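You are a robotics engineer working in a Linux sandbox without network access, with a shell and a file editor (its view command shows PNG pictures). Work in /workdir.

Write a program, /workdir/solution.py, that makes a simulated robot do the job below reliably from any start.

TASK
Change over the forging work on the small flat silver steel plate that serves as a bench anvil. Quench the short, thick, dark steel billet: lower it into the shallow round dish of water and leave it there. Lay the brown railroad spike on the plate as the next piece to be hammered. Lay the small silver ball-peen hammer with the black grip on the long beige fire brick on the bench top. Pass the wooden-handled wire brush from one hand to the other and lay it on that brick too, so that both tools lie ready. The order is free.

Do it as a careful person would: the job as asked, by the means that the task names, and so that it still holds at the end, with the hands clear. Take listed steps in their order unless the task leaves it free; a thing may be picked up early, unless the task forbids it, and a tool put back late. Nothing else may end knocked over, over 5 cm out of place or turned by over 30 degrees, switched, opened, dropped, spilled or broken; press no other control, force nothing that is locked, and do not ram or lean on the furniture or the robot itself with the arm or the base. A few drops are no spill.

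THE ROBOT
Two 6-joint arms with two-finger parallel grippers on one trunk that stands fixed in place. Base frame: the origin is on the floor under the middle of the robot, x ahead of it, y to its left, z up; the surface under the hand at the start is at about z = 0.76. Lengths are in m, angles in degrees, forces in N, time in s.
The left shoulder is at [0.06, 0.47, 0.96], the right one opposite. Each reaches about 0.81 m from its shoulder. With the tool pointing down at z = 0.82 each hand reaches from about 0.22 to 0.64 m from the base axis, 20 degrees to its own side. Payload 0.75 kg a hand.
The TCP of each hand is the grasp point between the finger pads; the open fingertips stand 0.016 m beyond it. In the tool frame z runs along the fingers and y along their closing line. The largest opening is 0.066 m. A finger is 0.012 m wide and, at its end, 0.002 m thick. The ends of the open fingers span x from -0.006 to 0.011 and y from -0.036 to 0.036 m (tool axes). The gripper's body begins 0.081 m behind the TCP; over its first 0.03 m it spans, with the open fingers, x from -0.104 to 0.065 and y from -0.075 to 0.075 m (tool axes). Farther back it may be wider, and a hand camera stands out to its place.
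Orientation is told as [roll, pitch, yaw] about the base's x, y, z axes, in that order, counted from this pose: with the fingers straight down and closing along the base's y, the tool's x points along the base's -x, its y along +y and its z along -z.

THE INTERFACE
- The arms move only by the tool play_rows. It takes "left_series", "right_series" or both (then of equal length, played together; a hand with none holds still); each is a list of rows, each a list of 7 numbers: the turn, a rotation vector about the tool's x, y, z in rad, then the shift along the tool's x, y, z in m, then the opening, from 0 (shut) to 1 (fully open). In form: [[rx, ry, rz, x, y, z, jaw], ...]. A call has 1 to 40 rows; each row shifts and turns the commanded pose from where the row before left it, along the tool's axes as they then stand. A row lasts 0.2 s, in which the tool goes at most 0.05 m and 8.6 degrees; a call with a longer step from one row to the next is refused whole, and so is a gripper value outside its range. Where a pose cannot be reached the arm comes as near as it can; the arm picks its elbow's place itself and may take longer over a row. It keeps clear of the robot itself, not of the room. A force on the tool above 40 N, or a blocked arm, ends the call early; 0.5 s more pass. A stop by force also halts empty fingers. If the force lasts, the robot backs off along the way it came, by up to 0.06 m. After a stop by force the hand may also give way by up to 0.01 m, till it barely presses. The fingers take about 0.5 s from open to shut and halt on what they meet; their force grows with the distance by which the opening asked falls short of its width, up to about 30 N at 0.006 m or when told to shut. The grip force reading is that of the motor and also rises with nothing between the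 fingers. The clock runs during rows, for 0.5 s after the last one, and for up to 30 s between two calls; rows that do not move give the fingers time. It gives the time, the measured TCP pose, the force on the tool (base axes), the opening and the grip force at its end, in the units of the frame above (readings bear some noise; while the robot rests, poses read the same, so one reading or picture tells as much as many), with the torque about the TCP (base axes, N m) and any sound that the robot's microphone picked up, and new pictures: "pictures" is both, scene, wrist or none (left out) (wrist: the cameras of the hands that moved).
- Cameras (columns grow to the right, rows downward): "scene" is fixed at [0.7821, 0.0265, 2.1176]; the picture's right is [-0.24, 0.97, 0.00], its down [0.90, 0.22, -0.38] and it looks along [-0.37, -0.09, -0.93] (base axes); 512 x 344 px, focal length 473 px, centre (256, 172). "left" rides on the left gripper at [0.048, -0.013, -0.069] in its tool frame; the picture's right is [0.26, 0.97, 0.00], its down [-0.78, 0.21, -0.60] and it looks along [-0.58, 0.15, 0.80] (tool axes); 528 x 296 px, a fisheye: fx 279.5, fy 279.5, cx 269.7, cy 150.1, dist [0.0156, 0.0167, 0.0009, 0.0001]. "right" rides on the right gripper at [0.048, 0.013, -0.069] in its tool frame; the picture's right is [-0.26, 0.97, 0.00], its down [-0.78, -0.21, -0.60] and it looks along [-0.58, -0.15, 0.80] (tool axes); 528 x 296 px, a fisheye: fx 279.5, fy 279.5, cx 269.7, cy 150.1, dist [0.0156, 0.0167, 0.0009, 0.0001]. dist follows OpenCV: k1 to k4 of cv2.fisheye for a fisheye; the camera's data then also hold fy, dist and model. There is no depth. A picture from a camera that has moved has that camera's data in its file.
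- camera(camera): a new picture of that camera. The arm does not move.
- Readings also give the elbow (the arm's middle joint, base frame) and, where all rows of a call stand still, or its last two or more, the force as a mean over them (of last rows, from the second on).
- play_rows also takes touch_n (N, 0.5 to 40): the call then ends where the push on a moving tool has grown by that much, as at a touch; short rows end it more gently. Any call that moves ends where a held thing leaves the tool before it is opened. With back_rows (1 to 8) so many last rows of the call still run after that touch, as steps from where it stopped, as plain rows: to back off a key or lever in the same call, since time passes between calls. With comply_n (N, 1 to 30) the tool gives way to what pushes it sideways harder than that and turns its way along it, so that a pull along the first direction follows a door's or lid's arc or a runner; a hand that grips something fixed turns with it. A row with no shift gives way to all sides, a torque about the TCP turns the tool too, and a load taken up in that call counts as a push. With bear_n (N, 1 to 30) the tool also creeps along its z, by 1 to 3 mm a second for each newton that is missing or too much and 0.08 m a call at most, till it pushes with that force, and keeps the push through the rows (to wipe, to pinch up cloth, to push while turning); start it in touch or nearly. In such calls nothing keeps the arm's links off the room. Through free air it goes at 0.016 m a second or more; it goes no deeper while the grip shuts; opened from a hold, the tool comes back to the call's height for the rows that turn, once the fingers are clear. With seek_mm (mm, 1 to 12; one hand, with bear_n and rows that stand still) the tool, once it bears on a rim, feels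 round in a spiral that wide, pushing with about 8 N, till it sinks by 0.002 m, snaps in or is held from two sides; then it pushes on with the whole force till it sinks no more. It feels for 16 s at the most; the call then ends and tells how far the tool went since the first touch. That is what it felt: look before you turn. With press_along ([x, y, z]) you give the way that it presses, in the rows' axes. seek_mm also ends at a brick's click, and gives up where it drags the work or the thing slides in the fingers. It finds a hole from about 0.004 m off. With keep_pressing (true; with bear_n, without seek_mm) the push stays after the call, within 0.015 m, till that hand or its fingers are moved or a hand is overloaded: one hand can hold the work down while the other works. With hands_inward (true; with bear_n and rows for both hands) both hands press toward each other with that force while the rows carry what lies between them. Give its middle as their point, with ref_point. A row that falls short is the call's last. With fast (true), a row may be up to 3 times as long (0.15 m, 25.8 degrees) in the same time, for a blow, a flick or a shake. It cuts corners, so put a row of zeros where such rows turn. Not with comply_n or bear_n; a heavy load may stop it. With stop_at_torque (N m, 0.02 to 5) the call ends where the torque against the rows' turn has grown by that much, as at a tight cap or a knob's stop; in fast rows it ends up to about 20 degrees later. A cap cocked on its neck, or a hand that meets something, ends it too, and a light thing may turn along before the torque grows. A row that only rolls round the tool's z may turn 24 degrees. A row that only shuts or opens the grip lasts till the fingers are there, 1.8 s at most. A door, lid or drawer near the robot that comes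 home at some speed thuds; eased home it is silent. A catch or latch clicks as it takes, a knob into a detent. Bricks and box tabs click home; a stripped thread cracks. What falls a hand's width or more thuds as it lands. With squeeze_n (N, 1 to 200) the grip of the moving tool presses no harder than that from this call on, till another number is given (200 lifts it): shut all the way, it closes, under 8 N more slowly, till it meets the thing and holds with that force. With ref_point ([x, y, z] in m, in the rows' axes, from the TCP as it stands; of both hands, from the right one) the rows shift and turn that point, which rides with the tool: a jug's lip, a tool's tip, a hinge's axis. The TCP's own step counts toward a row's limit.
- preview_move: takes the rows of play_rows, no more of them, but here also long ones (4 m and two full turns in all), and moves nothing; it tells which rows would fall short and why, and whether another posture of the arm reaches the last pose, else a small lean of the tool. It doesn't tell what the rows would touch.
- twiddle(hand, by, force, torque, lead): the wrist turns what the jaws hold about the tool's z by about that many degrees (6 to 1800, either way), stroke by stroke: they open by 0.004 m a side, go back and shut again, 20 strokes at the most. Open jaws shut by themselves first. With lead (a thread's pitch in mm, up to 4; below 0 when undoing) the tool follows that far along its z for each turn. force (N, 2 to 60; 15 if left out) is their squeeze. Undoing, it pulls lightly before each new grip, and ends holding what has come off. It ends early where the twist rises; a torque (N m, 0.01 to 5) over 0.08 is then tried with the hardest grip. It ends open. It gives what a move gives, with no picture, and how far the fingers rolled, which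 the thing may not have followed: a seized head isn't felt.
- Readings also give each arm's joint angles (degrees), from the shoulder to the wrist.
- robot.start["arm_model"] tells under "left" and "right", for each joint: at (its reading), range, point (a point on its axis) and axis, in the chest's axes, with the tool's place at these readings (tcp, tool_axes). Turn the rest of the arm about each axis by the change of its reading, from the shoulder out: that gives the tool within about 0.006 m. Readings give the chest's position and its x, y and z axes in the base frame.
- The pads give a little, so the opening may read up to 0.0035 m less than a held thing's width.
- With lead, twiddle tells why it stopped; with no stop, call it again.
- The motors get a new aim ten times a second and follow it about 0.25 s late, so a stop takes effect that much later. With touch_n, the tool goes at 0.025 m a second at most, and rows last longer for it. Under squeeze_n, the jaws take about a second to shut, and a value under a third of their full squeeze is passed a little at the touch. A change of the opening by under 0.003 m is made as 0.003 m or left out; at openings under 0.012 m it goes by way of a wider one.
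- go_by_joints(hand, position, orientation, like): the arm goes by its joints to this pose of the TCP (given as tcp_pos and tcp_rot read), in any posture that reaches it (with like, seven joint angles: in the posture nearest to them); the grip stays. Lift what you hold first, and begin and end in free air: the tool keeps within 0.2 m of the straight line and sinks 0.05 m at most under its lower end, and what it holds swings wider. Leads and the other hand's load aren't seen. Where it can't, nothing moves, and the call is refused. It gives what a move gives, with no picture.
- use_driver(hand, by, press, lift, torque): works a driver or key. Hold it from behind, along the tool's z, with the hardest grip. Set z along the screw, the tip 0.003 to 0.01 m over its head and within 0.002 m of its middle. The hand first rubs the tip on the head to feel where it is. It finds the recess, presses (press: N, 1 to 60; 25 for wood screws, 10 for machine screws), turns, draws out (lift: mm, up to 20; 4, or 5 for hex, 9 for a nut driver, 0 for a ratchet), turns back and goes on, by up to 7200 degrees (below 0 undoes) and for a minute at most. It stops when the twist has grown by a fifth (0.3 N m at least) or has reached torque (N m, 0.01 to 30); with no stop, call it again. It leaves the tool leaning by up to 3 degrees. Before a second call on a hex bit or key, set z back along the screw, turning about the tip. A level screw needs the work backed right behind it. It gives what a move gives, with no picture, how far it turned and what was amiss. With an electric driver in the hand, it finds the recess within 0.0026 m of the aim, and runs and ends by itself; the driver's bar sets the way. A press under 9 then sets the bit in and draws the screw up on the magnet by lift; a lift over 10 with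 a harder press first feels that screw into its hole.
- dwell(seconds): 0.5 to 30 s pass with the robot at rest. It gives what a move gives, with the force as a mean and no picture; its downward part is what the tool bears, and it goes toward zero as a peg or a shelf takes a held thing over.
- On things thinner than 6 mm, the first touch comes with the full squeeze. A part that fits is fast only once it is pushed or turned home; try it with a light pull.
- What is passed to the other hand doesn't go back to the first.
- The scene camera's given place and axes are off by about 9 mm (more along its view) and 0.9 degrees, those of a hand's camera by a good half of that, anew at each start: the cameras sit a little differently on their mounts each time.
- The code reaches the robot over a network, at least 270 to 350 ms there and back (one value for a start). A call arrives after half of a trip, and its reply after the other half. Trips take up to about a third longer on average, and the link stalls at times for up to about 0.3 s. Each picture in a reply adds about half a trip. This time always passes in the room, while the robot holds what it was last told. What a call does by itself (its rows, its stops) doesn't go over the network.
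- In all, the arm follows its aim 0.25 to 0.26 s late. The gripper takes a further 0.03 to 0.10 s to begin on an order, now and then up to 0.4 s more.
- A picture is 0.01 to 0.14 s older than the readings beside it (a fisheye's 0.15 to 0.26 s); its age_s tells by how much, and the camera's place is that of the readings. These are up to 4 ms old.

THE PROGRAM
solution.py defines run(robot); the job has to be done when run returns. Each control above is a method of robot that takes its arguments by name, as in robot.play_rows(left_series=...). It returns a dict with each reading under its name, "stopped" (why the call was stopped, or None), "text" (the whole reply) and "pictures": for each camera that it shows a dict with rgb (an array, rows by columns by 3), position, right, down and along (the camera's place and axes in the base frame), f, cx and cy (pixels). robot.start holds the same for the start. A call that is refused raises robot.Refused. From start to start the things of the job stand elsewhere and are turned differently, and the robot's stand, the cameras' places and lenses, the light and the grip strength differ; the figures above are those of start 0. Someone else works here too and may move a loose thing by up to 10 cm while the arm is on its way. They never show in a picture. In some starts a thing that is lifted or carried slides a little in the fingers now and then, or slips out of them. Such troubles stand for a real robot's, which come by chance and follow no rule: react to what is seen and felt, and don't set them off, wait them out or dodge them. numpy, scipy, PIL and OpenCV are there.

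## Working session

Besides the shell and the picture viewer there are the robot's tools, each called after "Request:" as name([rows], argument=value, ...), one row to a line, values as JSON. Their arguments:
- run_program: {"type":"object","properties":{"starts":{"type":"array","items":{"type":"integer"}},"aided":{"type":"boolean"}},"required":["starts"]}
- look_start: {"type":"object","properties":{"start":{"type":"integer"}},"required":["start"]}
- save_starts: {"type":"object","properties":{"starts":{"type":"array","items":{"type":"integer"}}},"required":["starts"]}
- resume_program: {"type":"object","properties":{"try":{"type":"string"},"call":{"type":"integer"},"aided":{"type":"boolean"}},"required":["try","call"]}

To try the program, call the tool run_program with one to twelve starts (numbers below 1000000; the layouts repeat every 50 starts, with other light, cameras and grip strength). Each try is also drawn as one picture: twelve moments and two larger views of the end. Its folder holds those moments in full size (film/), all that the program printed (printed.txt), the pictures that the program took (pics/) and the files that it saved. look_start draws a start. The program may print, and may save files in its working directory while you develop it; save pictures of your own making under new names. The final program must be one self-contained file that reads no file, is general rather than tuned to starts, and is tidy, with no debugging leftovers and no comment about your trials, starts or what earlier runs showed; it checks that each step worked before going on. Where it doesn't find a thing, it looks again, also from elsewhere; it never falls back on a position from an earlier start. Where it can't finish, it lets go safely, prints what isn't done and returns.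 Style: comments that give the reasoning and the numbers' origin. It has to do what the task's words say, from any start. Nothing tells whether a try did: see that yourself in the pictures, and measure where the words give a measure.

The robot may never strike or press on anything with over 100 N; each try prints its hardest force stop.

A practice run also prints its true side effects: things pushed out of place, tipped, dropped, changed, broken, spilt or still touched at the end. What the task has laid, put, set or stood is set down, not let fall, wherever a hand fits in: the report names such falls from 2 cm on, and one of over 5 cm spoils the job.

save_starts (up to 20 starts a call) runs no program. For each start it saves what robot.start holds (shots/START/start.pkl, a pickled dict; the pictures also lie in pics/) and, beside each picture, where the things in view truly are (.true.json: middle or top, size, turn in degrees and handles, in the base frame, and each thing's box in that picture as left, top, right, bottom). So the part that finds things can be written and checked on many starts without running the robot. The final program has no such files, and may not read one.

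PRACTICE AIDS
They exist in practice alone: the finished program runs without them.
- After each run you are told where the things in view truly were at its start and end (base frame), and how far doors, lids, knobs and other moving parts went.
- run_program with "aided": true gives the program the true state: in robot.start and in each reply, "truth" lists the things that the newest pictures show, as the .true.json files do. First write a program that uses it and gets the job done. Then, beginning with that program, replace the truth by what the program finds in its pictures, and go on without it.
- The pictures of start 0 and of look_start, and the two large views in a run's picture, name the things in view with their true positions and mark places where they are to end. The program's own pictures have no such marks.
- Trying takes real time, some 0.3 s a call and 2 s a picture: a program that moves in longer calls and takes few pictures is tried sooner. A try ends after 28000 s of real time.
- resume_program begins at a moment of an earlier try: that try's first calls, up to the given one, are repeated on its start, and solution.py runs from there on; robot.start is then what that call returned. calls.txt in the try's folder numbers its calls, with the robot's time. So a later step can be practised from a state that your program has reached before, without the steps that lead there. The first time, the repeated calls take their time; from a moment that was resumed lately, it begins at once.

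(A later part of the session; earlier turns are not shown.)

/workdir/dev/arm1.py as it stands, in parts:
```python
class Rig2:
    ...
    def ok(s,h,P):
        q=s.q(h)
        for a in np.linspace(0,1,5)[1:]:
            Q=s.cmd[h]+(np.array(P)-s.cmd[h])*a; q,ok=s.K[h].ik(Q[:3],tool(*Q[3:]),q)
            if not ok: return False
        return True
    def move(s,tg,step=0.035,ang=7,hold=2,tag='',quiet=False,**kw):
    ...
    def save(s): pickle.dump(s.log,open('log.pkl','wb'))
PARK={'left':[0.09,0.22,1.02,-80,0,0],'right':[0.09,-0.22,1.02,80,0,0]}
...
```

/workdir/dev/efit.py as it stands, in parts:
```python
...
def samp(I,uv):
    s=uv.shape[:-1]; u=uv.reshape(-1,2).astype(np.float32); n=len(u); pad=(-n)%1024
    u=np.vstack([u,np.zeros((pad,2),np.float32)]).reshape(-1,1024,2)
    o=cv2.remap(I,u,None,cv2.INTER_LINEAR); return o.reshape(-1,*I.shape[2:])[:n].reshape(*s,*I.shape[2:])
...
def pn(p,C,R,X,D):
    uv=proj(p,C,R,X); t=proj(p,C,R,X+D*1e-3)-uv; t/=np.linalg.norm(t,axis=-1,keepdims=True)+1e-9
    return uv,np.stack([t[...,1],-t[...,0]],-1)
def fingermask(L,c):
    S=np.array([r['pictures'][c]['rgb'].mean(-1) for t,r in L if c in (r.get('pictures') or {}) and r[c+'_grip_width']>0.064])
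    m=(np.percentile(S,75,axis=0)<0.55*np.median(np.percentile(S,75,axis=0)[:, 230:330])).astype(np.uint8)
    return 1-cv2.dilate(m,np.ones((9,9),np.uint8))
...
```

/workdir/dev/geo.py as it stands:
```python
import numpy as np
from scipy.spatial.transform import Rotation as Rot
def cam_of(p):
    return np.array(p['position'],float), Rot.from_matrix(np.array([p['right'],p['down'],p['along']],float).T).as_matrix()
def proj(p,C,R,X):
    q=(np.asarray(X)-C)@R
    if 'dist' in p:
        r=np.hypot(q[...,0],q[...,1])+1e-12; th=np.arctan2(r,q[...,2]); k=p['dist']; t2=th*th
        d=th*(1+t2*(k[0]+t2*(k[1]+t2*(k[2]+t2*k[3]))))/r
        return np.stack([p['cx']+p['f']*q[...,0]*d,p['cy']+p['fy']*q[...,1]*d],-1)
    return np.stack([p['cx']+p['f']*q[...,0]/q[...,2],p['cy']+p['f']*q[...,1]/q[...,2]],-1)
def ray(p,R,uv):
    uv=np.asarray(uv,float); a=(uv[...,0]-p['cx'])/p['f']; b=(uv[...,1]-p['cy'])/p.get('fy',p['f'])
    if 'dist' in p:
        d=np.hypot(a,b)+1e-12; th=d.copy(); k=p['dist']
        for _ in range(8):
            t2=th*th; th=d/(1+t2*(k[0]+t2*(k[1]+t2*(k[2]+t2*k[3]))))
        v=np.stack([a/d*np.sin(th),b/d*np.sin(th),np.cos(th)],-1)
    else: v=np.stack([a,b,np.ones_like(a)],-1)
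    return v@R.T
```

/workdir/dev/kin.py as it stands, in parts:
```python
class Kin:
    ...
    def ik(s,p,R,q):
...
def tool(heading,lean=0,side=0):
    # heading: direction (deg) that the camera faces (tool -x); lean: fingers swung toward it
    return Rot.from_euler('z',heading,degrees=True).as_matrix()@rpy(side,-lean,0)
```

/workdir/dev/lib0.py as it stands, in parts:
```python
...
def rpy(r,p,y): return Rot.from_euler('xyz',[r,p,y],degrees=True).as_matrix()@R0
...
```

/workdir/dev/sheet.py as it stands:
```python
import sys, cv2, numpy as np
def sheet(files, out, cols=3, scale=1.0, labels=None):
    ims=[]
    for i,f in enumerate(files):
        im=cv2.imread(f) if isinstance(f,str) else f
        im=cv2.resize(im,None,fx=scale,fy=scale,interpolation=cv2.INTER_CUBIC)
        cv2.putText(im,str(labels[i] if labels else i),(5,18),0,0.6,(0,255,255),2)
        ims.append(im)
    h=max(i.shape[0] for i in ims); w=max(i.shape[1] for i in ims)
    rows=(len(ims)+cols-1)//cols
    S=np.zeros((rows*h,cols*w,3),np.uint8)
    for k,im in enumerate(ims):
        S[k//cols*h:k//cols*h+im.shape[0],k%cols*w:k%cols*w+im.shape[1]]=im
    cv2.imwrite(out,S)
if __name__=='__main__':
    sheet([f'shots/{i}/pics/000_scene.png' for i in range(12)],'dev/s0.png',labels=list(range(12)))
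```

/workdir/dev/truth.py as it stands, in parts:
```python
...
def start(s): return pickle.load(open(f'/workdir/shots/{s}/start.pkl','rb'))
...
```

View /workdir/dev/a.png

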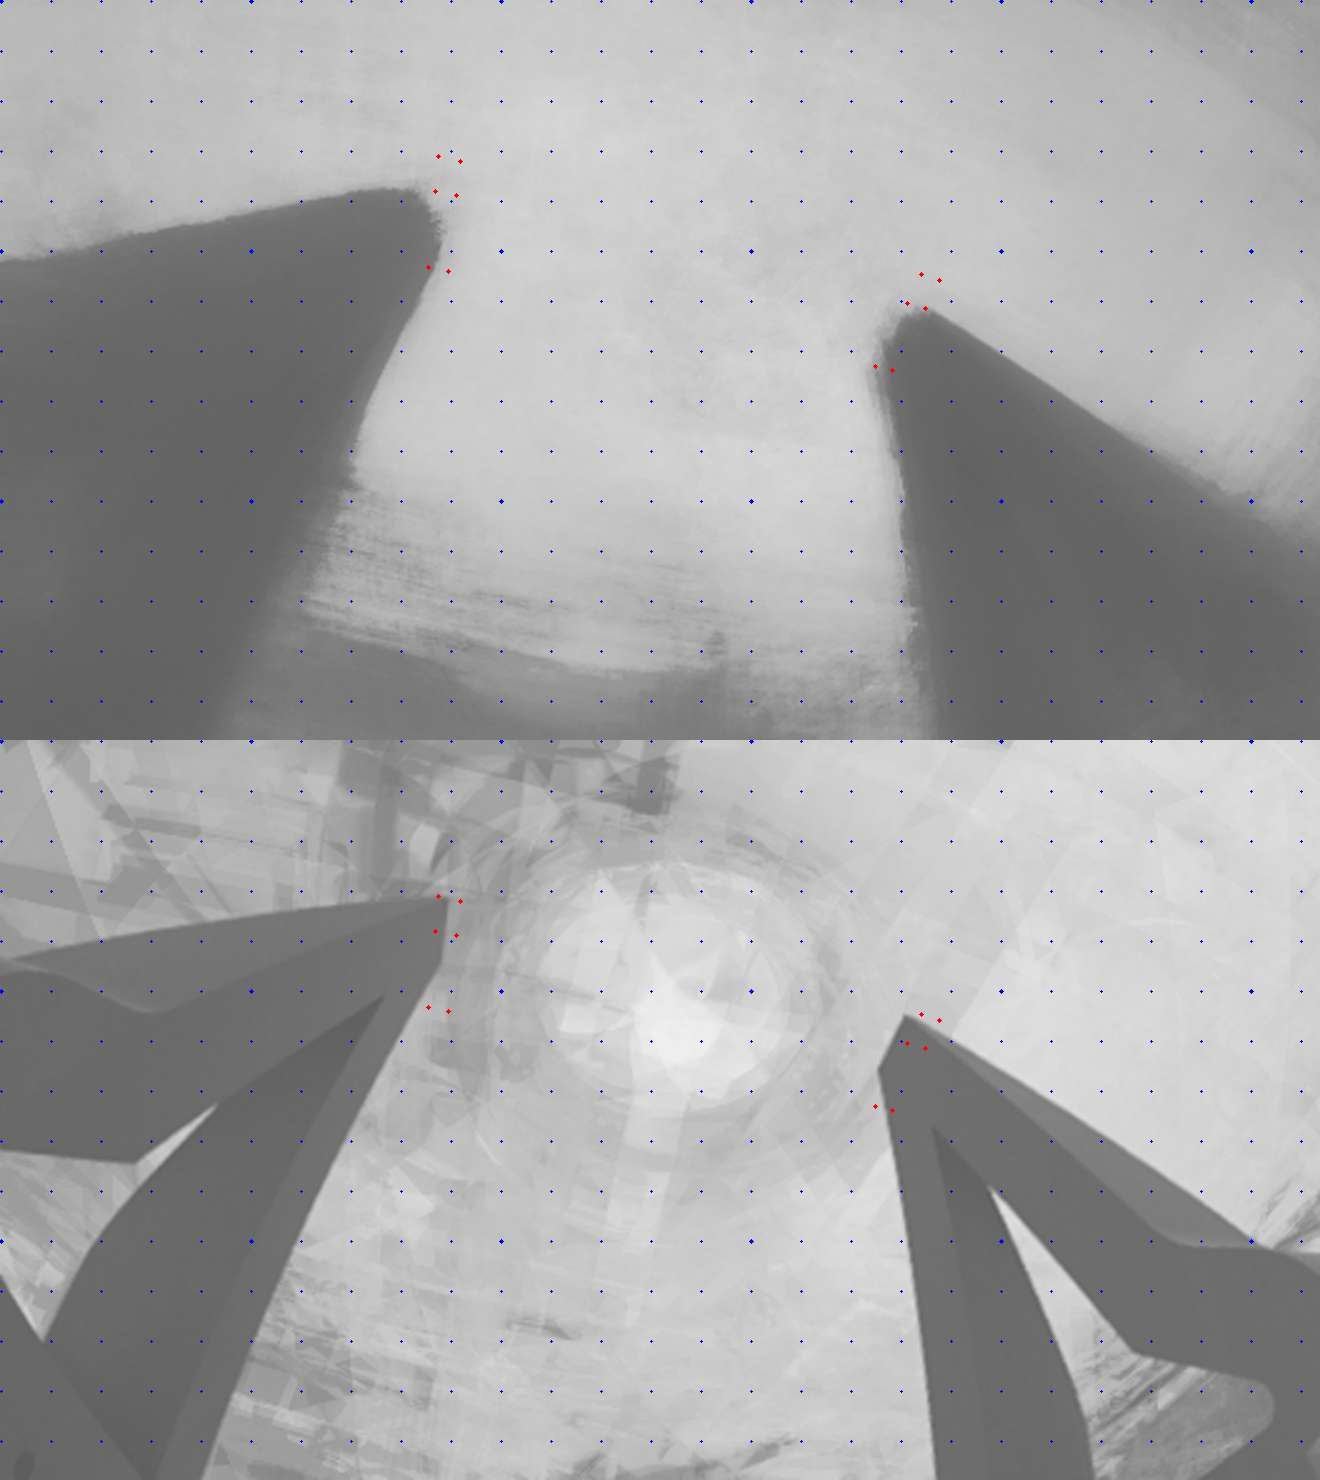

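```bash
cd /workdir/dev; cat > fing2.py <<'E'
from efit import *; from truth import *
np.set_printoptions(precision=2)
RC={'left':np.array([[0.2565,0.9665,0.0],[-0.775,0.2058,-0.5975],[-0.5775,0.153,0.802]]).T}
RC['right']=np.array([[-0.2565,0.9665,0.0],[-0.775,-0.2058,-0.5975],[-0.5775,-0.153,0.802]]).T
RC={k:Rot.from_matrix(v).as_matrix() for k,v in RC.items()}
PC={'left':np.array([.048,-.013,-.069]),'right':np.array([.048,.013,-.069])}
p=start(0)['pictures']['left']
def line(n,f):
    pl=[]
    for uv,m in((n,np.array([1,-1,1])),(f,np.ones(3))):
        d=ray(p,RC['left'],np.array(uv))*m; N=np.cross(*d); pl.append((N,N@(PC['left']*m)))
    return [np.linalg.solve([pl[0][0],pl[1][0],[0,0,1]],[pl[0][1],pl[1][1],z]) for z in(0.016,-0.03)]
up=line([(0,104),(160,75)],[(372,123),(520,212)]); inn=line([(177,103),(88,290)],[(351,146),(375,290)])
print(np.array(up)*1000,np.array(inn)*1000)
g0=np.array([*up[0][:2],*up[1][:2],*inn[0][:2],*inn[1][:2],0.016])
def model(g):
    A=np.array([g[0],g[1],g[8]]);B=np.array([g[2],g[3],-.03]);C=np.array([g[4],g[5],g[8]]);D=np.array([g[6],g[7],-.03]); E=np.array([g[0],g[5],g[8]])
    X=[];T=[]
    for m in([1,1,1],[1,-1,1]):
        for a,b,ts in((B,A,np.linspace(0.15,.97,24)),(E,C,np.linspace(.2,.8,8)),(C,D,np.linspace(.03,1.2,24))):
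            for t in ts: X.append((a+(b-a)*t)*m); T.append((b-a)/np.linalg.norm(b-a)*m*m[1])
    return np.array(X),np.array(T)
def pose(c,x): return PC[c]+x[3:]/1000,Rot.from_rotvec(x[:3],degrees=True).as_matrix()@RC[c]
X,D=model(g0); rng=np.random.default_rng(0); obs=[]
for s in range(40):
    for c in('left','right'):
        p=start(s)['pictures'][c]; I=np.sqrt(p['rgb'].astype(np.float32).mean(-1)/255)
        sd=np.array([.4,.4,.4,3.5,3.5,3.5]); xs=sd*rng.normal(size=(600,6))
        for sg in(4,2.5,1.5,1):
            B=cv2.GaussianBlur(I,(0,0),sg/1.5); UN=[pn(p,*pose(c,x),X,D) for x in xs]; U=np.array([u for u,n in UN]); N=np.array([n for u,n in UN])
            a,b=samp(B,U+N*sg),samp(B,U-N*sg); sc=(np.clip(a-b,-.1,.1)*(a>0)*(b>0)).sum(1); top=xs[np.argsort(-sc)[:10]]
            xs=np.vstack([top,np.repeat(top,15,0)+sd*sg/12*rng.normal(size=(150,6))])
        obs.append([c,p,top[0],I,sc.max()])
print(np.array([o[4] for o in obs]))
g=g0
for it in range(4):
    X,D=model(g); M=[]
    for c,p,x,I,_ in obs:
        uv,n=pn(p,*pose(c,x),X,D); d=np.arange(-4,4.1,.25); U=uv[:,None]+n[:,None]*d[:,None]; B=cv2.GaussianBlur(I*I,(0,0),.8)
        a,b=samp(B,U+n[:,None]),samp(B,U-n[:,None]); e=a-b; j=e.argmax(1); i=np.arange(len(j))
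        M.append((U[i,j],n,(j>0)*(j<len(d)-1)*np.clip(e[i,j]/.05,0,1)*(np.minimum(a,b).min(1)>0)))
    def res(z):
        X,_=model(z[:9]/1000); o=[]
        for k,((c,p,_,_,_),(tg,n,w)) in enumerate(zip(obs,M)):
            x=z[9+6*k:15+6*k]; o.append(np.r_[((proj(p,*pose(c,x),X)-tg)*n).sum(1)*w,x/[.4,.4,.4,3.5,3.5,3.5]*.7])
        return np.concatenate(o)
    from scipy.sparse import lil_matrix
    nr=len(X)+6; sp=lil_matrix((nr*80,9+480),dtype=int); sp[:,:9]=1
    for k in range(80): sp[nr*k:nr*k+nr,9+6*k:15+6*k]=1
    r=least_squares(res,np.r_[g*1000,np.ravel([o[2] for o in obs])],jac_sparsity=sp,loss='soft_l1',f_scale=.5,max_nfev=30)
    g=r.x[:9]/1000; xs=r.x[9:].reshape(-1,6)
    for o,x in zip(obs,xs): o[2]=x
    print(g*1000,'mean',xs.mean(0),'sd',xs.std(0),np.median(np.abs(r.fun[r.fun!=0])))
print(xs[:2], xs[0::2].mean(0), xs[1::2].mean(0)); print(np.abs(xs).max(0))
E
time python3 fing2.py; python3 - <<'E'
import sys; sys.path.insert(0,'/workdir/dev')
from efit import *
L=pickle.load(open('/workdir/runs/004_start0/log.pkl','rb'))
for c in('left','right'):
    A=np.array([(r['pictures'][c]['position']-r[c+'_tcp_pos'])@rpy(*r[c+'_tcp_rot'])*1000 for t,r in L if c in (r.get('pictures') or {})])
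    print(c,A[::3].tolist().__len__(),A[::3].round(1).tolist())
E
```

```text
[[  7.75  40.49  16.  ]
 [ 22.04  48.59 -30.  ]] [[ -7.04  35.62  16.  ]
 [-25.27  42.52 -30.  ]]
[0.91 2.01 1.1  0.89 1.52 2.31 0.91 1.79 1.41 1.56 1.17 1.7  0.57 1.02 1.56 2.86 1.96 1.56 2.87 1.32 1.03 2.25 1.31 2.75 0.86 1.28 1.42 1.66 1.79 1.59 1.43 0.94 1.   1.01 1.67 2.29 1.71 1.38 1.47
 1.38 0.9  2.35 2.59 0.89 2.98 2.06 0.82 1.48 0.84 1.43 2.11 1.04 1.44 2.43 0.61 1.57 1.29 1.77 1.43 1.7  1.83 2.6  0.99 1.5  0.6  2.25 1.36 1.68 1.01 1.33 0.58 1.15 0.46 1.51 1.12 1.08 0.28 1.4
 0.95 1.32]
[22.54 30.37 31.83 31.96 12.58 25.92  2.72 29.66 -5.01] mean [-0.01  0.04  0.03  1.05  0.33  0.36] sd [0.25 0.9  0.46 4.41 5.68 2.92] 0.2589040293083774
[19.2  34.66 31.96 37.    8.19 29.36 -5.5  34.61  4.11] mean [-0.01  0.09  0.06  1.32  0.37  0.88] sd [0.44 1.22 0.56 4.87 5.7  3.08] 0.2362362865779604
[20.61 32.89 32.06 34.29 10.35 28.04 -2.22 32.71  0.62] mean [-0.05  0.21  0.05  1.25  0.28  0.52] sd [0.48 1.47 0.63 4.57 5.65 3.  ] 0.23193213302612536
[23.1  30.01 31.95 29.77 14.07 25.17  4.4  28.83 -6.74] mean [-0.05  0.12  0.05  1.03  0.23  0.12] sd [0.51 1.51 0.67 4.01 5.82 2.62] 0.23433689527353277
[[-0.05  0.    0.34 -0.83  2.99 -0.64]
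 [-0.05  0.17 -0.08  1.18  5.21 -2.35]] [-0.03  0.07 -0.13  0.97  3.72  0.39] [-0.07  0.17  0.23  1.08 -3.26 -0.15]
[ 2.28  3.78  2.35 12.7  15.76  6.4 ]
left 8 [[46.1, -13.0, -70.0], [46.1, -13.1, -69.7], [46.9, -11.0, -69.6], [46.9, -13.2, -70.5], [47.1, -11.2, -69.8], [47.3, -14.0, -69.7], [46.7, -11.6, -69.8], [47.2, -11.2, -69.7]]
right 14 [[47.5, 12.5, -68.8], [47.7, 12.7, -68.6], [48.1, 12.4, -68.6], [47.3, 12.6, -68.4], [47.9, 12.5, -68.5], [47.1, 13.0, -68.4], [47.4, 12.2, -68.4], [48.2, 12.3, -68.9], [47.8, 12.5, -68.6], [47.8, 12.3, -68.7], [47.4, 12.5, -68.9], [48.1, 12.3, -68.5], [47.4, 12.6, -68.5], [47.8, 12.3, -68.3]]
real	0m14.163s
user	0m14.207s
sys	0m0.140s
```

```bash
cd /workdir/dev; python3 - <<'E'
s=open('fing2.py').read()
s=s.replace("T.append((b-a)/np.linalg.norm(b-a)*m*m[1])","T.append(-(b-a)/np.linalg.norm(b-a)*m*m[1])")
s=s.replace("print(np.array([o[4] for o in obs]))","print(np.sort([o[4] for o in obs])[::8])")
open('fing2.py','w').write(s)
E
time python3 fing2.py
```

```text
[[  7.75  40.49  16.  ]
 [ 22.04  48.59 -30.  ]] [[ -7.04  35.62  16.  ]
 [-25.27  42.52 -30.  ]]
[4.67 6.31 6.49 6.79 7.1  7.28 7.4  7.67 7.97 8.23]
[ 12.53  30.24  22.37  42.96  -0.2   31.85 -13.44  35.16  10.73] mean [-0.03  0.04 -0.01  0.04  0.34  0.63] sd [0.42 0.36 1.07 3.01 3.83 3.98] 0.19505689834230056
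[13.58 29.46 21.74 43.98  3.75 29.68 -9.24 33.1   7.46] mean [-0.11 -0.02 -0.06  0.02  0.19  0.33] sd [0.33 0.29 0.54 3.2  3.84 4.16] 0.18083262668912758
[14.66 29.86 21.57 43.91  6.39 27.97 -5.46 31.18  3.38] mean [-0.07 -0.01 -0.03  0.04  0.26  0.03] sd [0.26 0.27 0.46 3.26 4.09 4.12] 0.16715270891817854
[15.12 29.46 21.82 43.02  6.95 27.61 -4.57 30.73  2.4 ] mean [-0.07 -0.   -0.03  0.04  0.25 -0.01] sd [0.27 0.27 0.44 3.23 4.12 4.04] 0.17661468039996192
[[ 0.32  0.08 -0.61 -2.9   3.82 -1.76]
 [-0.09 -0.12  0.16 -4.62 -5.77  3.22]] [-0.12  0.04 -0.02  0.64  3.18  0.39] [-0.03 -0.04 -0.05 -0.56 -2.69 -0.41]
[0.87 0.91 2.03 8.19 9.4  8.35]
real	0m13.949s
user	0m14.008s
sys	0m0.140s
```

```bash
cd /workdir/dev; python3 - <<'E'
s=open('fing2.py').read()
s=s.replace("        return np.concatenate(o)","        xs=z[9:].reshape(-1,6); return np.r_[np.concatenate(o),(z[8]-16)*50,xs[0::2].mean(0)*20,xs[1::2].mean(0)*20]")
s=s.replace("sp=lil_matrix((nr*80,9+480),dtype=int); sp[:,:9]=1","sp=lil_matrix((nr*80+13,9+480),dtype=int); sp[:,:9]=1")
s=s.replace("r=least_squares(res,np.r_[g*1000,np.ravel([o[2] for o in obs])],jac_sparsity=sp,loss='soft_l1',f_scale=.5,max_nfev=30)",
"""from scipy.optimize._numdiff import approx_derivative
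    sp=sp[:-13].tocsr(); Jt=np.zeros((13,489)); Jt[0,8]=50
    for k in range(80): Jt[1+6*(k%2):7+6*(k%2),9+6*k:15+6*k]=np.eye(6)*.5
    z=np.r_[g*1000,np.ravel([o[2] for o in obs])]
    for _ in range(6):
        f=res(z); J=np.vstack([approx_derivative(lambda z:res(z)[:-13],z,sparsity=sp).toarray(),Jt]); W=1/(1+(f/.6)**2); W[-13:]=1; W[:-13].reshape(80,nr)[:,-6:]=1
        z=z-np.linalg.solve(J.T@(J*W[:,None]),J.T@(f*W))
    class r: x=z; fun=f""")
open('fing2.py','w').write(s)
E
time python3 fing2.py
```

```text
[[  7.75  40.49  16.  ]
 [ 22.04  48.59 -30.  ]] [[ -7.04  35.62  16.  ]
 [-25.27  42.52 -30.  ]]
[4.67 6.31 6.49 6.79 7.1  7.28 7.4  7.67 7.97 8.23]
[  8.31  36.68  18.98  52.98  -4.22  34.32 -21.48  39.32  16.  ] mean [-0.12 -0.01 -0.09  0.    0.12 -0.02] sd [0.24 0.36 0.52 3.62 3.73 4.34] 0.2157958892104903
[  8.92  34.79  18.57  53.75  -1.45  33.19 -19.15  38.31  16.01] mean [-0.14 -0.02 -0.09  0.    0.13 -0.03] sd [0.36 0.38 0.46 3.73 3.63 4.7 ] 0.18819173614262724
[  8.86  34.88  18.29  54.51  -0.99  32.95 -18.36  37.95  16.01] mean [-0.14 -0.02 -0.1  -0.    0.13 -0.03] sd [0.41 0.36 0.41 3.86 3.53 4.86] 0.18735424472875703
[  8.82  35.01  18.28  54.54  -1.    32.97 -18.38  37.97  16.01] mean [-0.14 -0.02 -0.1  -0.    0.12 -0.03] sd [0.39 0.35 0.41 3.9  3.51 4.95] 0.19198242314879582
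[[ 0.04  0.33 -0.76 -3.77  1.42 -2.44]
 [ 0.03 -0.22  0.23 -5.42 -4.12  3.82]] [-0.45  0.23 -0.3   0.5   0.38  0.14] [ 0.17 -0.27  0.1  -0.5  -0.15 -0.21]
[ 0.93  1.15  1.42  9.39  8.13 12.32]
real	0m11.875s
user	0m14.794s
sys	0m0.596s
```

```bash
cd /workdir; cat dev/base0.py dev/kin.py dev/arm1.py > solution.py; cat >> solution.py <<'E'
def run(robot):
    g=Rig2(robot)
    try:
        g.move(PARK,tag='park',pictures='both',quiet=True)
        T={t['name']:t for t in g.last['truth']}
        y0=T['steel plate']['centre'][1]; x0=T['steel plate']['centre'][0]
        def goto(h,P,tag):
            P=np.array(P,float); U=P.copy(); U[2]=max(U[2],0.93)
            if not g.ok(h,U) or not g.ok(h,P): return False
            if g.cmd[h][2]<0.91: V=g.cmd[h].copy(); V[2]=0.92; g.move({h:V},hold=0,quiet=True,step=.045)
            if U[2]>P[2]: g.move({h:U},hold=0,quiet=True,step=.045,ang=8)
            g.move({h:P},tag=tag,pictures='wrist',hold=2,quiet=True,step=.045,ang=8); return True
        def at(name,du=0):
            t=T[name]; a=np.radians(t['yaw']); return np.array(t['centre'])+du*np.array([np.cos(a),np.sin(a),0])
        for h,sg in (('left',-1),('right',1)):
            c=(at('steel plate')+at('flux dish'))/2 if h=='left' else (at('steel plate')+at('large fire brick'))/2
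            c[0]-=0.03
            for hd,lean,dist in [(0,-10,.36),(50*sg,-10,.36),(95*sg,-5,.36),(-40*sg,0,.33)]:
                for dl in (0,10,20):
                    R=tool(hd,lean+dl); cam=np.array([0.048,0.013*sg,-0.069]); al=np.array([-.42,-.1*sg,.9]); al/=np.linalg.norm(al)
                    if goto(h,np.r_[c-R@(cam+al*dist),hd,lean+dl,0],'calib'): break
            for name,du in ([('flux dish',0),('steel billet',0),('railroad spike',.012),('wire brush',-.02)] if h=='left' else [('railroad spike',.012),('steel billet',0),('ball-peen hammer',-.06),('large fire brick',0)]):
                p=at(name,du); p[2]=T[name]['foot_top_z'][1]-0.003; sh=np.array([.06,-.47*sg]); rad=np.degrees(np.arctan2(*(p[:2]-sh)[::-1]))
                hd=rad+(T[name]['yaw']-rad+90)%180-90
                for lean in (0,10,20,30):
                    R=tool(hd,lean)
                    if g.K[h].ik(p,R,g.K[h].at)[1] and goto(h,np.r_[p+R@[.05,0,-.09],hd,lean,0],name): break
            P=g.cmd[h].copy(); P[2]=max(P[2],0.97); g.move({h:P},quiet=True,hold=0); g.move({h:PARK[h]},quiet=True,hold=0,step=.045,ang=8)
    finally:
        g.save()
E
```

```text
(no output)
```

Request:
run_program(starts=[1,2,3,4], aided=true)

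```text
start 1: the program ran to its end; ended at 73 s after 34 calls; force stops 0; side effects: none; picture: runs/005_start1/film.png
truly, at the start (base frame, m): steel billet middle [0.42, 0.02, 0.779], turned -90.0 degrees; flux dish middle [0.478, 0.206, 0.781], turned 127.0 degrees; railroad spike middle [0.332, 0.031, 0.768], turned 94.0 degrees; steel plate middle [0.42, 0.02, 0.764], turned -90.0 degrees; ball-peen hammer middle [0.31, -0.294, 0.77], turned -90.0 degrees; large fire brick middle [0.535, -0.214, 0.792], turned 106.0 degrees; wire brush middle [0.27, 0.15, 0.78], turned -90.0 degrees; right bench drawer middle [0.378, -0.32, 0.644], slid to 0.0 (shut 0.0, open 0.33); pipe wrench middle [0.728, 0.165, 0.773], turned -90.0 degrees; hand file middle [0.715, -0.328, 0.769], turned -91.0 degrees; wrench jaw middle [0.738, -0.018, 0.777], slid to -0.0 (shut -0.012, open 0.03); left bench drawer middle [0.378, 0.46, 0.644], slid to 0.0 (shut 0.0, open 0.33)
truly, at the end (base frame, m): steel billet middle [0.42, 0.02, 0.779], turned -90.0 degrees; flux dish middle [0.478, 0.206, 0.781], turned 127.0 degrees; railroad spike middle [0.332, 0.031, 0.768], turned 94.0 degrees; steel plate middle [0.42, 0.02, 0.764], turned -90.0 degrees; ball-peen hammer middle [0.31, -0.294, 0.77], turned -90.0 degrees; large fire brick middle [0.535, -0.214, 0.792], turned 106.0 degrees; wire brush middle [0.27, 0.15, 0.78], turned -90.0 degrees
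truly, parts that move: right bench drawer slides from 0 (shut) to 330 (open) mm: 0 at the start, 0 to 0 on the way, 0 at the end; wrench jaw slides from -12 (shut) to 30 (open) mm: -0 at the start, -0 to -0 on the way, -0 at the end; left bench drawer slides from 0 (shut) to 330 (open) mm: 0 at the start, 0 to 0 on the way, 0 at the end; wrench nut turns from -1080 (shut) to 2700 (open) degrees: -0 at the start, -0 to -0 on the way, -0 at the end; box jaw tongs rein turns from -7 (shut) to 28 (open) degrees: -0.1 at the start, -0.1 to -0.1 on the way, -0.1 at the end

start 2: the program ran to its end; ended at 79 s after 35 calls; force stops 0; side effects: none; picture: runs/005_start2/film.png
truly, at the start (base frame, m): steel billet middle [0.42, -0.03, 0.779], turned -90.0 degrees; flux dish middle [0.425, 0.22, 0.781], turned 7.0 degrees; railroad spike middle [0.335, -0.031, 0.768], turned -93.0 degrees; steel plate middle [0.42, -0.03, 0.764], turned -90.0 degrees; ball-peen hammer middle [0.31, -0.344, 0.77], turned -90.0 degrees; large fire brick middle [0.55, -0.313, 0.792], turned -21.0 degrees; wire brush middle [0.27, 0.1, 0.78], turned -90.0 degrees
truly, at the end (base frame, m): steel billet middle [0.42, -0.03, 0.779], turned -90.0 degrees; flux dish middle [0.425, 0.22, 0.781], turned 7.0 degrees; railroad spike middle [0.335, -0.031, 0.768], turned -93.0 degrees; steel plate middle [0.42, -0.03, 0.764], turned -90.0 degrees; ball-peen hammer middle [0.31, -0.344, 0.77], turned -90.0 degrees; large fire brick middle [0.55, -0.313, 0.792], turned -21.0 degrees; wire brush middle [0.27, 0.1, 0.78], turned -90.0 degrees
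truly, parts that move: left bench drawer slides from 0 (shut) to 330 (open) mm: 0 at the start, 0 to 0 on the way, 0 at the end; wrench jaw slides from -12 (shut) to 30 (open) mm: -0 at the start, -0 to -0 on the way, -0 at the end; wrench nut turns from -1080 (shut) to 2700 (open) degrees: -0 at the start, -0 to -0 on the way, -0 at the end; box jaw tongs rein turns from -7 (shut) to 28 (open) degrees: -0.1 at the start, -0.1 to -0.1 on the way, -0.1 at the end; right bench drawer slides from 0 (shut) to 330 (open) mm: 0 at the start, 0 to 0 on the way, 0 at the end

start 3: the program ran to its end; ended at 84 s after 35 calls; force stops 0; side effects: none; picture: runs/005_start3/film.png
truly, at the start (base frame, m): steel billet middle [0.42, 0.07, 0.779], turned -90.0 degrees; flux dish middle [0.485, 0.315, 0.781], turned -179.0 degrees; railroad spike middle [0.321, 0.059, 0.768], turned 91.0 degrees; steel plate middle [0.42, 0.07, 0.764], turned -90.0 degrees; ball-peen hammer middle [0.31, -0.244, 0.77], turned -90.0 degrees; large fire brick middle [0.52, -0.283, 0.792], turned -66.0 degrees; wire brush middle [0.27, 0.2, 0.78], turned -90.0 degrees; right bench drawer middle [0.378, -0.27, 0.644], slid to 0.0 (shut 0.0, open 0.33)
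truly, at the end (base frame, m): steel billet middle [0.42, 0.07, 0.779], turned -90.0 degrees; flux dish middle [0.485, 0.315, 0.781], turned -179.0 degrees; railroad spike middle [0.321, 0.059, 0.768], turned 91.0 degrees; steel plate middle [0.42, 0.07, 0.764], turned -90.0 degrees; ball-peen hammer middle [0.31, -0.244, 0.77], turned -90.0 degrees; large fire brick middle [0.52, -0.283, 0.792], turned -66.0 degrees; wire brush middle [0.27, 0.2, 0.78], turned -90.0 degrees
truly, parts that move: right bench drawer slides from 0 (shut) to 330 (open) mm: 0 at the start, 0 to 0 on the way, 0 at the end; wrench jaw slides from -12 (shut) to 30 (open) mm: -0 at the start, -0 to -0 on the way, -0 at the end; left bench drawer slides from 0 (shut) to 330 (open) mm: 0 at the start, 0 to 0 on the way, 0 at the end; wrench nut turns from -1080 (shut) to 2700 (open) degrees: -0 at the start, -0 to -0 on the way, -0 at the end; box jaw tongs rein turns from -7 (shut) to 28 (open) degrees: -0.1 at the start, -0.1 to -0.1 on the way, -0.1 at the end

start 4: the program ran to its end; ended at 75 s after 31 calls; force stops 0; side effects: none; picture: runs/005_start4/film.png
truly, at the start (base frame, m): steel billet middle [0.47, 0.12, 0.779], turned -90.0 degrees; flux dish middle [0.618, 0.215, 0.781], turned -98.0 degrees; railroad spike middle [0.456, 0.027, 0.768], turned 176.0 degrees; steel plate middle [0.47, 0.12, 0.764], turned -90.0 degrees; ball-peen hammer middle [0.36, -0.194, 0.77], turned -90.0 degrees; large fire brick middle [0.576, -0.252, 0.792], turned -9.0 degrees; wire brush middle [0.31, 0.145, 0.78], turned 84.0 degrees; right bench drawer middle [0.428, -0.22, 0.644], slid to 0.0 (shut 0.0, open 0.33)
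truly, at the end (base frame, m): steel billet middle [0.47, 0.12, 0.779], turned -90.0 degrees; flux dish middle [0.618, 0.215, 0.781], turned -98.0 degrees; railroad spike middle [0.456, 0.027, 0.768], turned 176.0 degrees; steel plate middle [0.47, 0.12, 0.764], turned -90.0 degrees; ball-peen hammer middle [0.36, -0.194, 0.77], turned -90.0 degrees; large fire brick middle [0.576, -0.252, 0.792], turned -9.0 degrees; wire brush middle [0.31, 0.145, 0.78], turned 84.0 degrees
truly, parts that move: right bench drawer slides from 0 (shut) to 330 (open) mm: 0 at the start, 0 to 0 on the way, 0 at the end; wrench jaw slides from -12 (shut) to 30 (open) mm: -0 at the start, -0 to -0 on the way, -0 at the end; wrench nut turns from -1080 (shut) to 2700 (open) degrees: -0 at the start, -0 to -0 on the way, -0 at the end; box jaw tongs rein turns from -7 (shut) to 28 (open) degrees: -0.1 at the start, -0.1 to -0.1 on the way, -0.1 at the end; left bench drawer slides from 0 (shut) to 330 (open) mm: 0 at the start, 0 to 0 on the way, 0 at the end; grinder switch turns from -22 (shut) to 22 (open) degrees: -22 at the start, -22 to -22 on the way, -22 at the end
```

Request:
run_program(starts=[5,7,8,12,14,18], aided=true)

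```text
start 5: the program ran to its end; ended at 80 s after 34 calls; force stops 1, the hardest at 40 N; side effects: none; picture: runs/006_start5/film.png
truly, at the start (base frame, m): steel billet middle [0.42, 0.02, 0.779], turned -90.0 degrees; flux dish middle [0.528, 0.265, 0.781], turned -115.0 degrees; railroad spike middle [0.289, -0.091, 0.768], turned 2.0 degrees; steel plate middle [0.42, 0.02, 0.764], turned -90.0 degrees; ball-peen hammer middle [0.31, -0.294, 0.77], turned -90.0 degrees; large fire brick middle [0.585, -0.213, 0.792], turned -72.0 degrees; wire brush middle [0.286, 0.101, 0.78], turned -81.0 degrees; right bench drawer middle [0.378, -0.32, 0.644], slid to 0.0 (shut 0.0, open 0.33); hand file middle [0.715, -0.328, 0.769], turned -91.0 degrees; pipe wrench middle [0.728, 0.165, 0.773], turned -90.0 degrees
truly, at the end (base frame, m): steel billet middle [0.42, 0.02, 0.779], turned -90.0 degrees; flux dish middle [0.528, 0.265, 0.781], turned -115.0 degrees; railroad spike middle [0.289, -0.091, 0.768], turned 2.0 degrees; steel plate middle [0.42, 0.02, 0.764], turned -90.0 degrees; ball-peen hammer middle [0.31, -0.294, 0.77], turned -90.0 degrees; large fire brick middle [0.585, -0.213, 0.792], turned -72.0 degrees; wire brush middle [0.286, 0.101, 0.78], turned -81.0 degrees
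truly, parts that move: right bench drawer slides from 0 (shut) to 330 (open) mm: 0 at the start, 0 to 0 on the way, 0 at the end; wrench nut turns from -1080 (shut) to 2700 (open) degrees: -0 at the start, -0 to -0 on the way, -0 at the end; wrench jaw slides from -12 (shut) to 30 (open) mm: -0 at the start, -0 to -0 on the way, -0 at the end; left bench drawer slides from 0 (shut) to 330 (open) mm: 0 at the start, 0 to 0 on the way, 0 at the end; box jaw tongs rein turns from -7 (shut) to 28 (open) degrees: -0.1 at the start, -0.1 to -0.1 on the way, -0.1 at the end

start 7: the program ran to its end; ended at 81 s after 35 calls; force stops 0; side effects: none; picture: runs/006_start7/film.png
truly, at the start (base frame, m): steel billet middle [0.42, 0.02, 0.779], turned -90.0 degrees; flux dish middle [0.552, 0.187, 0.781], turned 119.0 degrees; railroad spike middle [0.313, -0.005, 0.768], turned -64.0 degrees; steel plate middle [0.42, 0.02, 0.764], turned -90.0 degrees; ball-peen hammer middle [0.31, -0.294, 0.77], turned -90.0 degrees; large fire brick middle [0.49, -0.297, 0.792], turned -112.0 degrees; wire brush middle [0.33, 0.258, 0.78], turned -83.0 degrees; pipe wrench middle [0.728, 0.165, 0.773], turned -90.0 degrees; right bench drawer middle [0.378, -0.32, 0.644], slid to 0.0 (shut 0.0, open 0.33)
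truly, at the end (base frame, m): steel billet middle [0.42, 0.02, 0.779], turned -90.0 degrees; flux dish middle [0.552, 0.187, 0.781], turned 119.0 degrees; railroad spike middle [0.313, -0.005, 0.768], turned -64.0 degrees; steel plate middle [0.42, 0.02, 0.764], turned -90.0 degrees; ball-peen hammer middle [0.31, -0.294, 0.77], turned -90.0 degrees; large fire brick middle [0.49, -0.297, 0.792], turned -112.0 degrees; wire brush middle [0.33, 0.258, 0.78], turned -83.0 degrees
truly, parts that move: right bench drawer slides from 0 (shut) to 330 (open) mm: 0 at the start, 0 to 0 on the way, 0 at the end; wrench nut turns from -1080 (shut) to 2700 (open) degrees: -0 at the start, -0 to -0 on the way, -0 at the end; wrench jaw slides from -12 (shut) to 30 (open) mm: -0 at the start, -0 to -0 on the way, -0 at the end; left bench drawer slides from 0 (shut) to 330 (open) mm: 0 at the start, 0 to 0 on the way, 0 at the end; box jaw tongs rein turns from -7 (shut) to 28 (open) degrees: -0.1 at the start, -0.1 to -0.1 on the way, -0.1 at the end

start 8: the program ran to its end; ended at 74 s after 32 calls; force stops 0; side effects: none; picture: runs/006_start8/film.png
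truly, at the start (base frame, m): steel billet middle [0.42, 0.02, 0.779], turned -90.0 degrees; flux dish middle [0.413, 0.23, 0.781], turned -157.0 degrees; railroad spike middle [0.404, -0.078, 0.768], turned -172.0 degrees; steel plate middle [0.42, 0.02, 0.764], turned -90.0 degrees; ball-peen hammer middle [0.31, -0.294, 0.77], turned -90.0 degrees; large fire brick middle [0.567, -0.274, 0.792], turned -94.0 degrees; wire brush middle [0.27, 0.15, 0.78], turned -90.0 degrees; pipe wrench middle [0.728, 0.165, 0.773], turned -90.0 degrees; right bench drawer middle [0.378, -0.32, 0.644], slid to 0.0 (shut 0.0, open 0.33); wrench nut middle [0.753, 0.035, 0.777], turned to -0.0 degrees (shut -1080.0, open 2700.0); wrench jaw middle [0.738, -0.018, 0.777], slid to -0.0 (shut -0.012, open 0.03)
truly, at the end (base frame, m): steel billet middle [0.42, 0.02, 0.779], turned -90.0 degrees; flux dish middle [0.413, 0.23, 0.781], turned -157.0 degrees; railroad spike middle [0.404, -0.078, 0.768], turned -172.0 degrees; steel plate middle [0.42, 0.02, 0.764], turned -90.0 degrees; ball-peen hammer middle [0.31, -0.294, 0.77], turned -90.0 degrees; large fire brick middle [0.567, -0.274, 0.792], turned -94.0 degrees; wire brush middle [0.27, 0.15, 0.78], turned -90.0 degrees
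truly, parts that move: right bench drawer slides from 0 (shut) to 330 (open) mm: 0 at the start, 0 to 0 on the way, 0 at the end; wrench nut turns from -1080 (shut) to 2700 (open) degrees: -0 at the start, -0 to -0 on the way, -0 at the end; wrench jaw slides from -12 (shut) to 30 (open) mm: -0 at the start, -0 to -0 on the way, -0 at the end; left bench drawer slides from 0 (shut) to 330 (open) mm: 0 at the start, 0 to 0 on the way, 0 at the end; box jaw tongs rein turns from -7 (shut) to 28 (open) degrees: -0.1 at the start, -0.1 to -0.1 on the way, -0.1 at the end; grinder switch turns from -22 (shut) to 22 (open) degrees: -22 at the start, -22 to -22 on the way, -22 at the end; grinding wheel turns from 0 (shut) to 360 (open) degrees: 0 at the start, 0 to 0 on the way, 0 at the end

start 12: the program ran to its end; ended at 71 s after 34 calls; force stops 0; side effects: none; picture: runs/006_start12/film.png
truly, at the start (base frame, m): steel billet middle [0.42, 0.07, 0.779], turned -90.0 degrees; flux dish middle [0.568, 0.27, 0.781], turned 145.0 degrees; railroad spike middle [0.337, 0.049, 0.768], turned -90.0 degrees; steel plate middle [0.42, 0.07, 0.764], turned -90.0 degrees; ball-peen hammer middle [0.31, -0.244, 0.77], turned -90.0 degrees; large fire brick middle [0.568, -0.246, 0.792], turned -92.0 degrees; wire brush middle [0.316, 0.307, 0.78], turned -40.0 degrees
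truly, at the end (base frame, m): steel billet middle [0.42, 0.07, 0.779], turned -90.0 degrees; flux dish middle [0.568, 0.27, 0.781], turned 145.0 degrees; railroad spike middle [0.337, 0.049, 0.768], turned -90.0 degrees; steel plate middle [0.42, 0.07, 0.764], turned -90.0 degrees; ball-peen hammer middle [0.31, -0.244, 0.77], turned -90.0 degrees; large fire brick middle [0.568, -0.246, 0.792], turned -92.0 degrees; wire brush middle [0.316, 0.307, 0.78], turned -40.0 degrees
truly, parts that move: wrench jaw slides from -12 (shut) to 30 (open) mm: -0 at the start, -0 to -0 on the way, -0 at the end; wrench nut turns from -1080 (shut) to 2700 (open) degrees: -0 at the start, -0 to -0 on the way, -0 at the end; left bench drawer slides from 0 (shut) to 330 (open) mm: 0 at the start, 0 to 0 on the way, 0 at the end; box jaw tongs rein turns from -7 (shut) to 28 (open) degrees: -0.1 at the start, -0.1 to -0.1 on the way, -0.1 at the end; forge door turns from 0 (shut) to 100 (open) degrees: 0 at the start, 0 to 0 on the way, 0 at the end; right bench drawer slides from 0 (shut) to 330 (open) mm: 0 at the start, 0 to 0 on the way, 0 at the end; grinding wheel turns from 0 (shut) to 360 (open) degrees: 0 at the start, 0 to 0 on the way, 0 at the end

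start 14: the program ran to its end; ended at 67 s after 33 calls; force stops 0; side effects: none; picture: runs/006_start14/film.png
truly, at the start (base frame, m): steel billet middle [0.42, 0.02, 0.779], turned -90.0 degrees; flux dish middle [0.542, 0.074, 0.781], turned -88.0 degrees; railroad spike middle [0.337, -0.001, 0.768], turned -90.0 degrees; steel plate middle [0.42, 0.02, 0.764], turned -90.0 degrees; ball-peen hammer middle [0.31, -0.294, 0.77], turned -90.0 degrees; large fire brick middle [0.553, -0.191, 0.792], turned -87.0 degrees; wire brush middle [0.361, 0.241, 0.78], turned 57.0 degrees; right bench drawer middle [0.378, -0.32, 0.644], slid to 0.0 (shut 0.0, open 0.33)
truly, at the end (base frame, m): steel billet middle [0.42, 0.02, 0.779], turned -90.0 degrees; flux dish middle [0.542, 0.074, 0.781], turned -88.0 degrees; railroad spike middle [0.337, -0.001, 0.768], turned -90.0 degrees; steel plate middle [0.42, 0.02, 0.764], turned -90.0 degrees; ball-peen hammer middle [0.31, -0.294, 0.77], turned -90.0 degrees; large fire brick middle [0.553, -0.191, 0.792], turned -87.0 degrees; wire brush middle [0.361, 0.241, 0.78], turned 57.0 degrees
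truly, parts that move: right bench drawer slides from 0 (shut) to 330 (open) mm: 0 at the start, 0 to 0 on the way, 0 at the end; wrench nut turns from -1080 (shut) to 2700 (open) degrees: -0 at the start, -0 to -0 on the way, -0 at the end; wrench jaw slides from -12 (shut) to 30 (open) mm: -0 at the start, -0 to -0 on the way, -0 at the end; box jaw tongs rein turns from -7 (shut) to 28 (open) degrees: -0.1 at the start, -0.1 to -0.1 on the way, -0.1 at the end; left bench drawer slides from 0 (shut) to 330 (open) mm: 0 at the start, 0 to 0 on the way, 0 at the end

start 18: the program ran to its end; ended at 77 s after 35 calls; force stops 0; side effects: none; picture: runs/006_start18/film.png
truly, at the start (base frame, m): steel billet middle [0.42, 0.02, 0.779], turned -90.0 degrees; flux dish middle [0.465, 0.171, 0.781], turned 11.0 degrees; railroad spike middle [0.284, 0.041, 0.768], turned 60.0 degrees; steel plate middle [0.42, 0.02, 0.764], turned -90.0 degrees; ball-peen hammer middle [0.31, -0.294, 0.77], turned -90.0 degrees; large fire brick middle [0.472, -0.244, 0.792], turned -71.0 degrees; wire brush middle [0.283, 0.282, 0.78], turned 63.0 degrees; pipe wrench middle [0.728, 0.165, 0.773], turned -90.0 degrees
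truly, at the end (base frame, m): steel billet middle [0.42, 0.02, 0.779], turned -90.0 degrees; flux dish middle [0.465, 0.171, 0.781], turned 11.0 degrees; railroad spike middle [0.284, 0.041, 0.768], turned 60.0 degrees; steel plate middle [0.42, 0.02, 0.764], turned -90.0 degrees; ball-peen hammer middle [0.31, -0.294, 0.77], turned -90.0 degrees; large fire brick middle [0.472, -0.244, 0.792], turned -71.0 degrees; wire brush middle [0.283, 0.282, 0.78], turned 63.0 degrees
truly, parts that move: wrench jaw slides from -12 (shut) to 30 (open) mm: -0 at the start, -0 to -0 on the way, -0 at the end; wrench nut turns from -1080 (shut) to 2700 (open) degrees: -0 at the start, -0 to -0 on the way, -0 at the end; left bench drawer slides from 0 (shut) to 330 (open) mm: 0 at the start, 0 to 0 on the way, 0 at the end; box jaw tongs rein turns from -7 (shut) to 28 (open) degrees: -0.1 at the start, -0.1 to -0.1 on the way, -0.1 at the end; right bench drawer slides from 0 (shut) to 330 (open) mm: 0 at the start, 0 to 0 on the way, 0 at the end
```

```bash
cd /workdir; ls runs; python3 - <<'E'
import sys,pickle,cv2,glob; sys.path.insert(0,'dev')
from sheet import sheet
ims=[];lab=[]
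for d in ('runs/005_start2','runs/005_start3'):
    L=pickle.load(open(d+'/log.pkl','rb'))
    for i,(tag,r) in enumerate(L[2:]):
        for c,p in (r.get('pictures') or {}).items():
            ims.append(p['rgb'][...,::-1].copy()); lab.append(f'{i+2}{c[0]}')
sheet(ims[:28],'dev/a.png',cols=4,scale=.7,labels=lab)
E
```

```text
003_start0
004_start0
005_start1
005_start2
005_start3
005_start4
006_start12
006_start14
006_start18
006_start5
006_start7
006_start8
```

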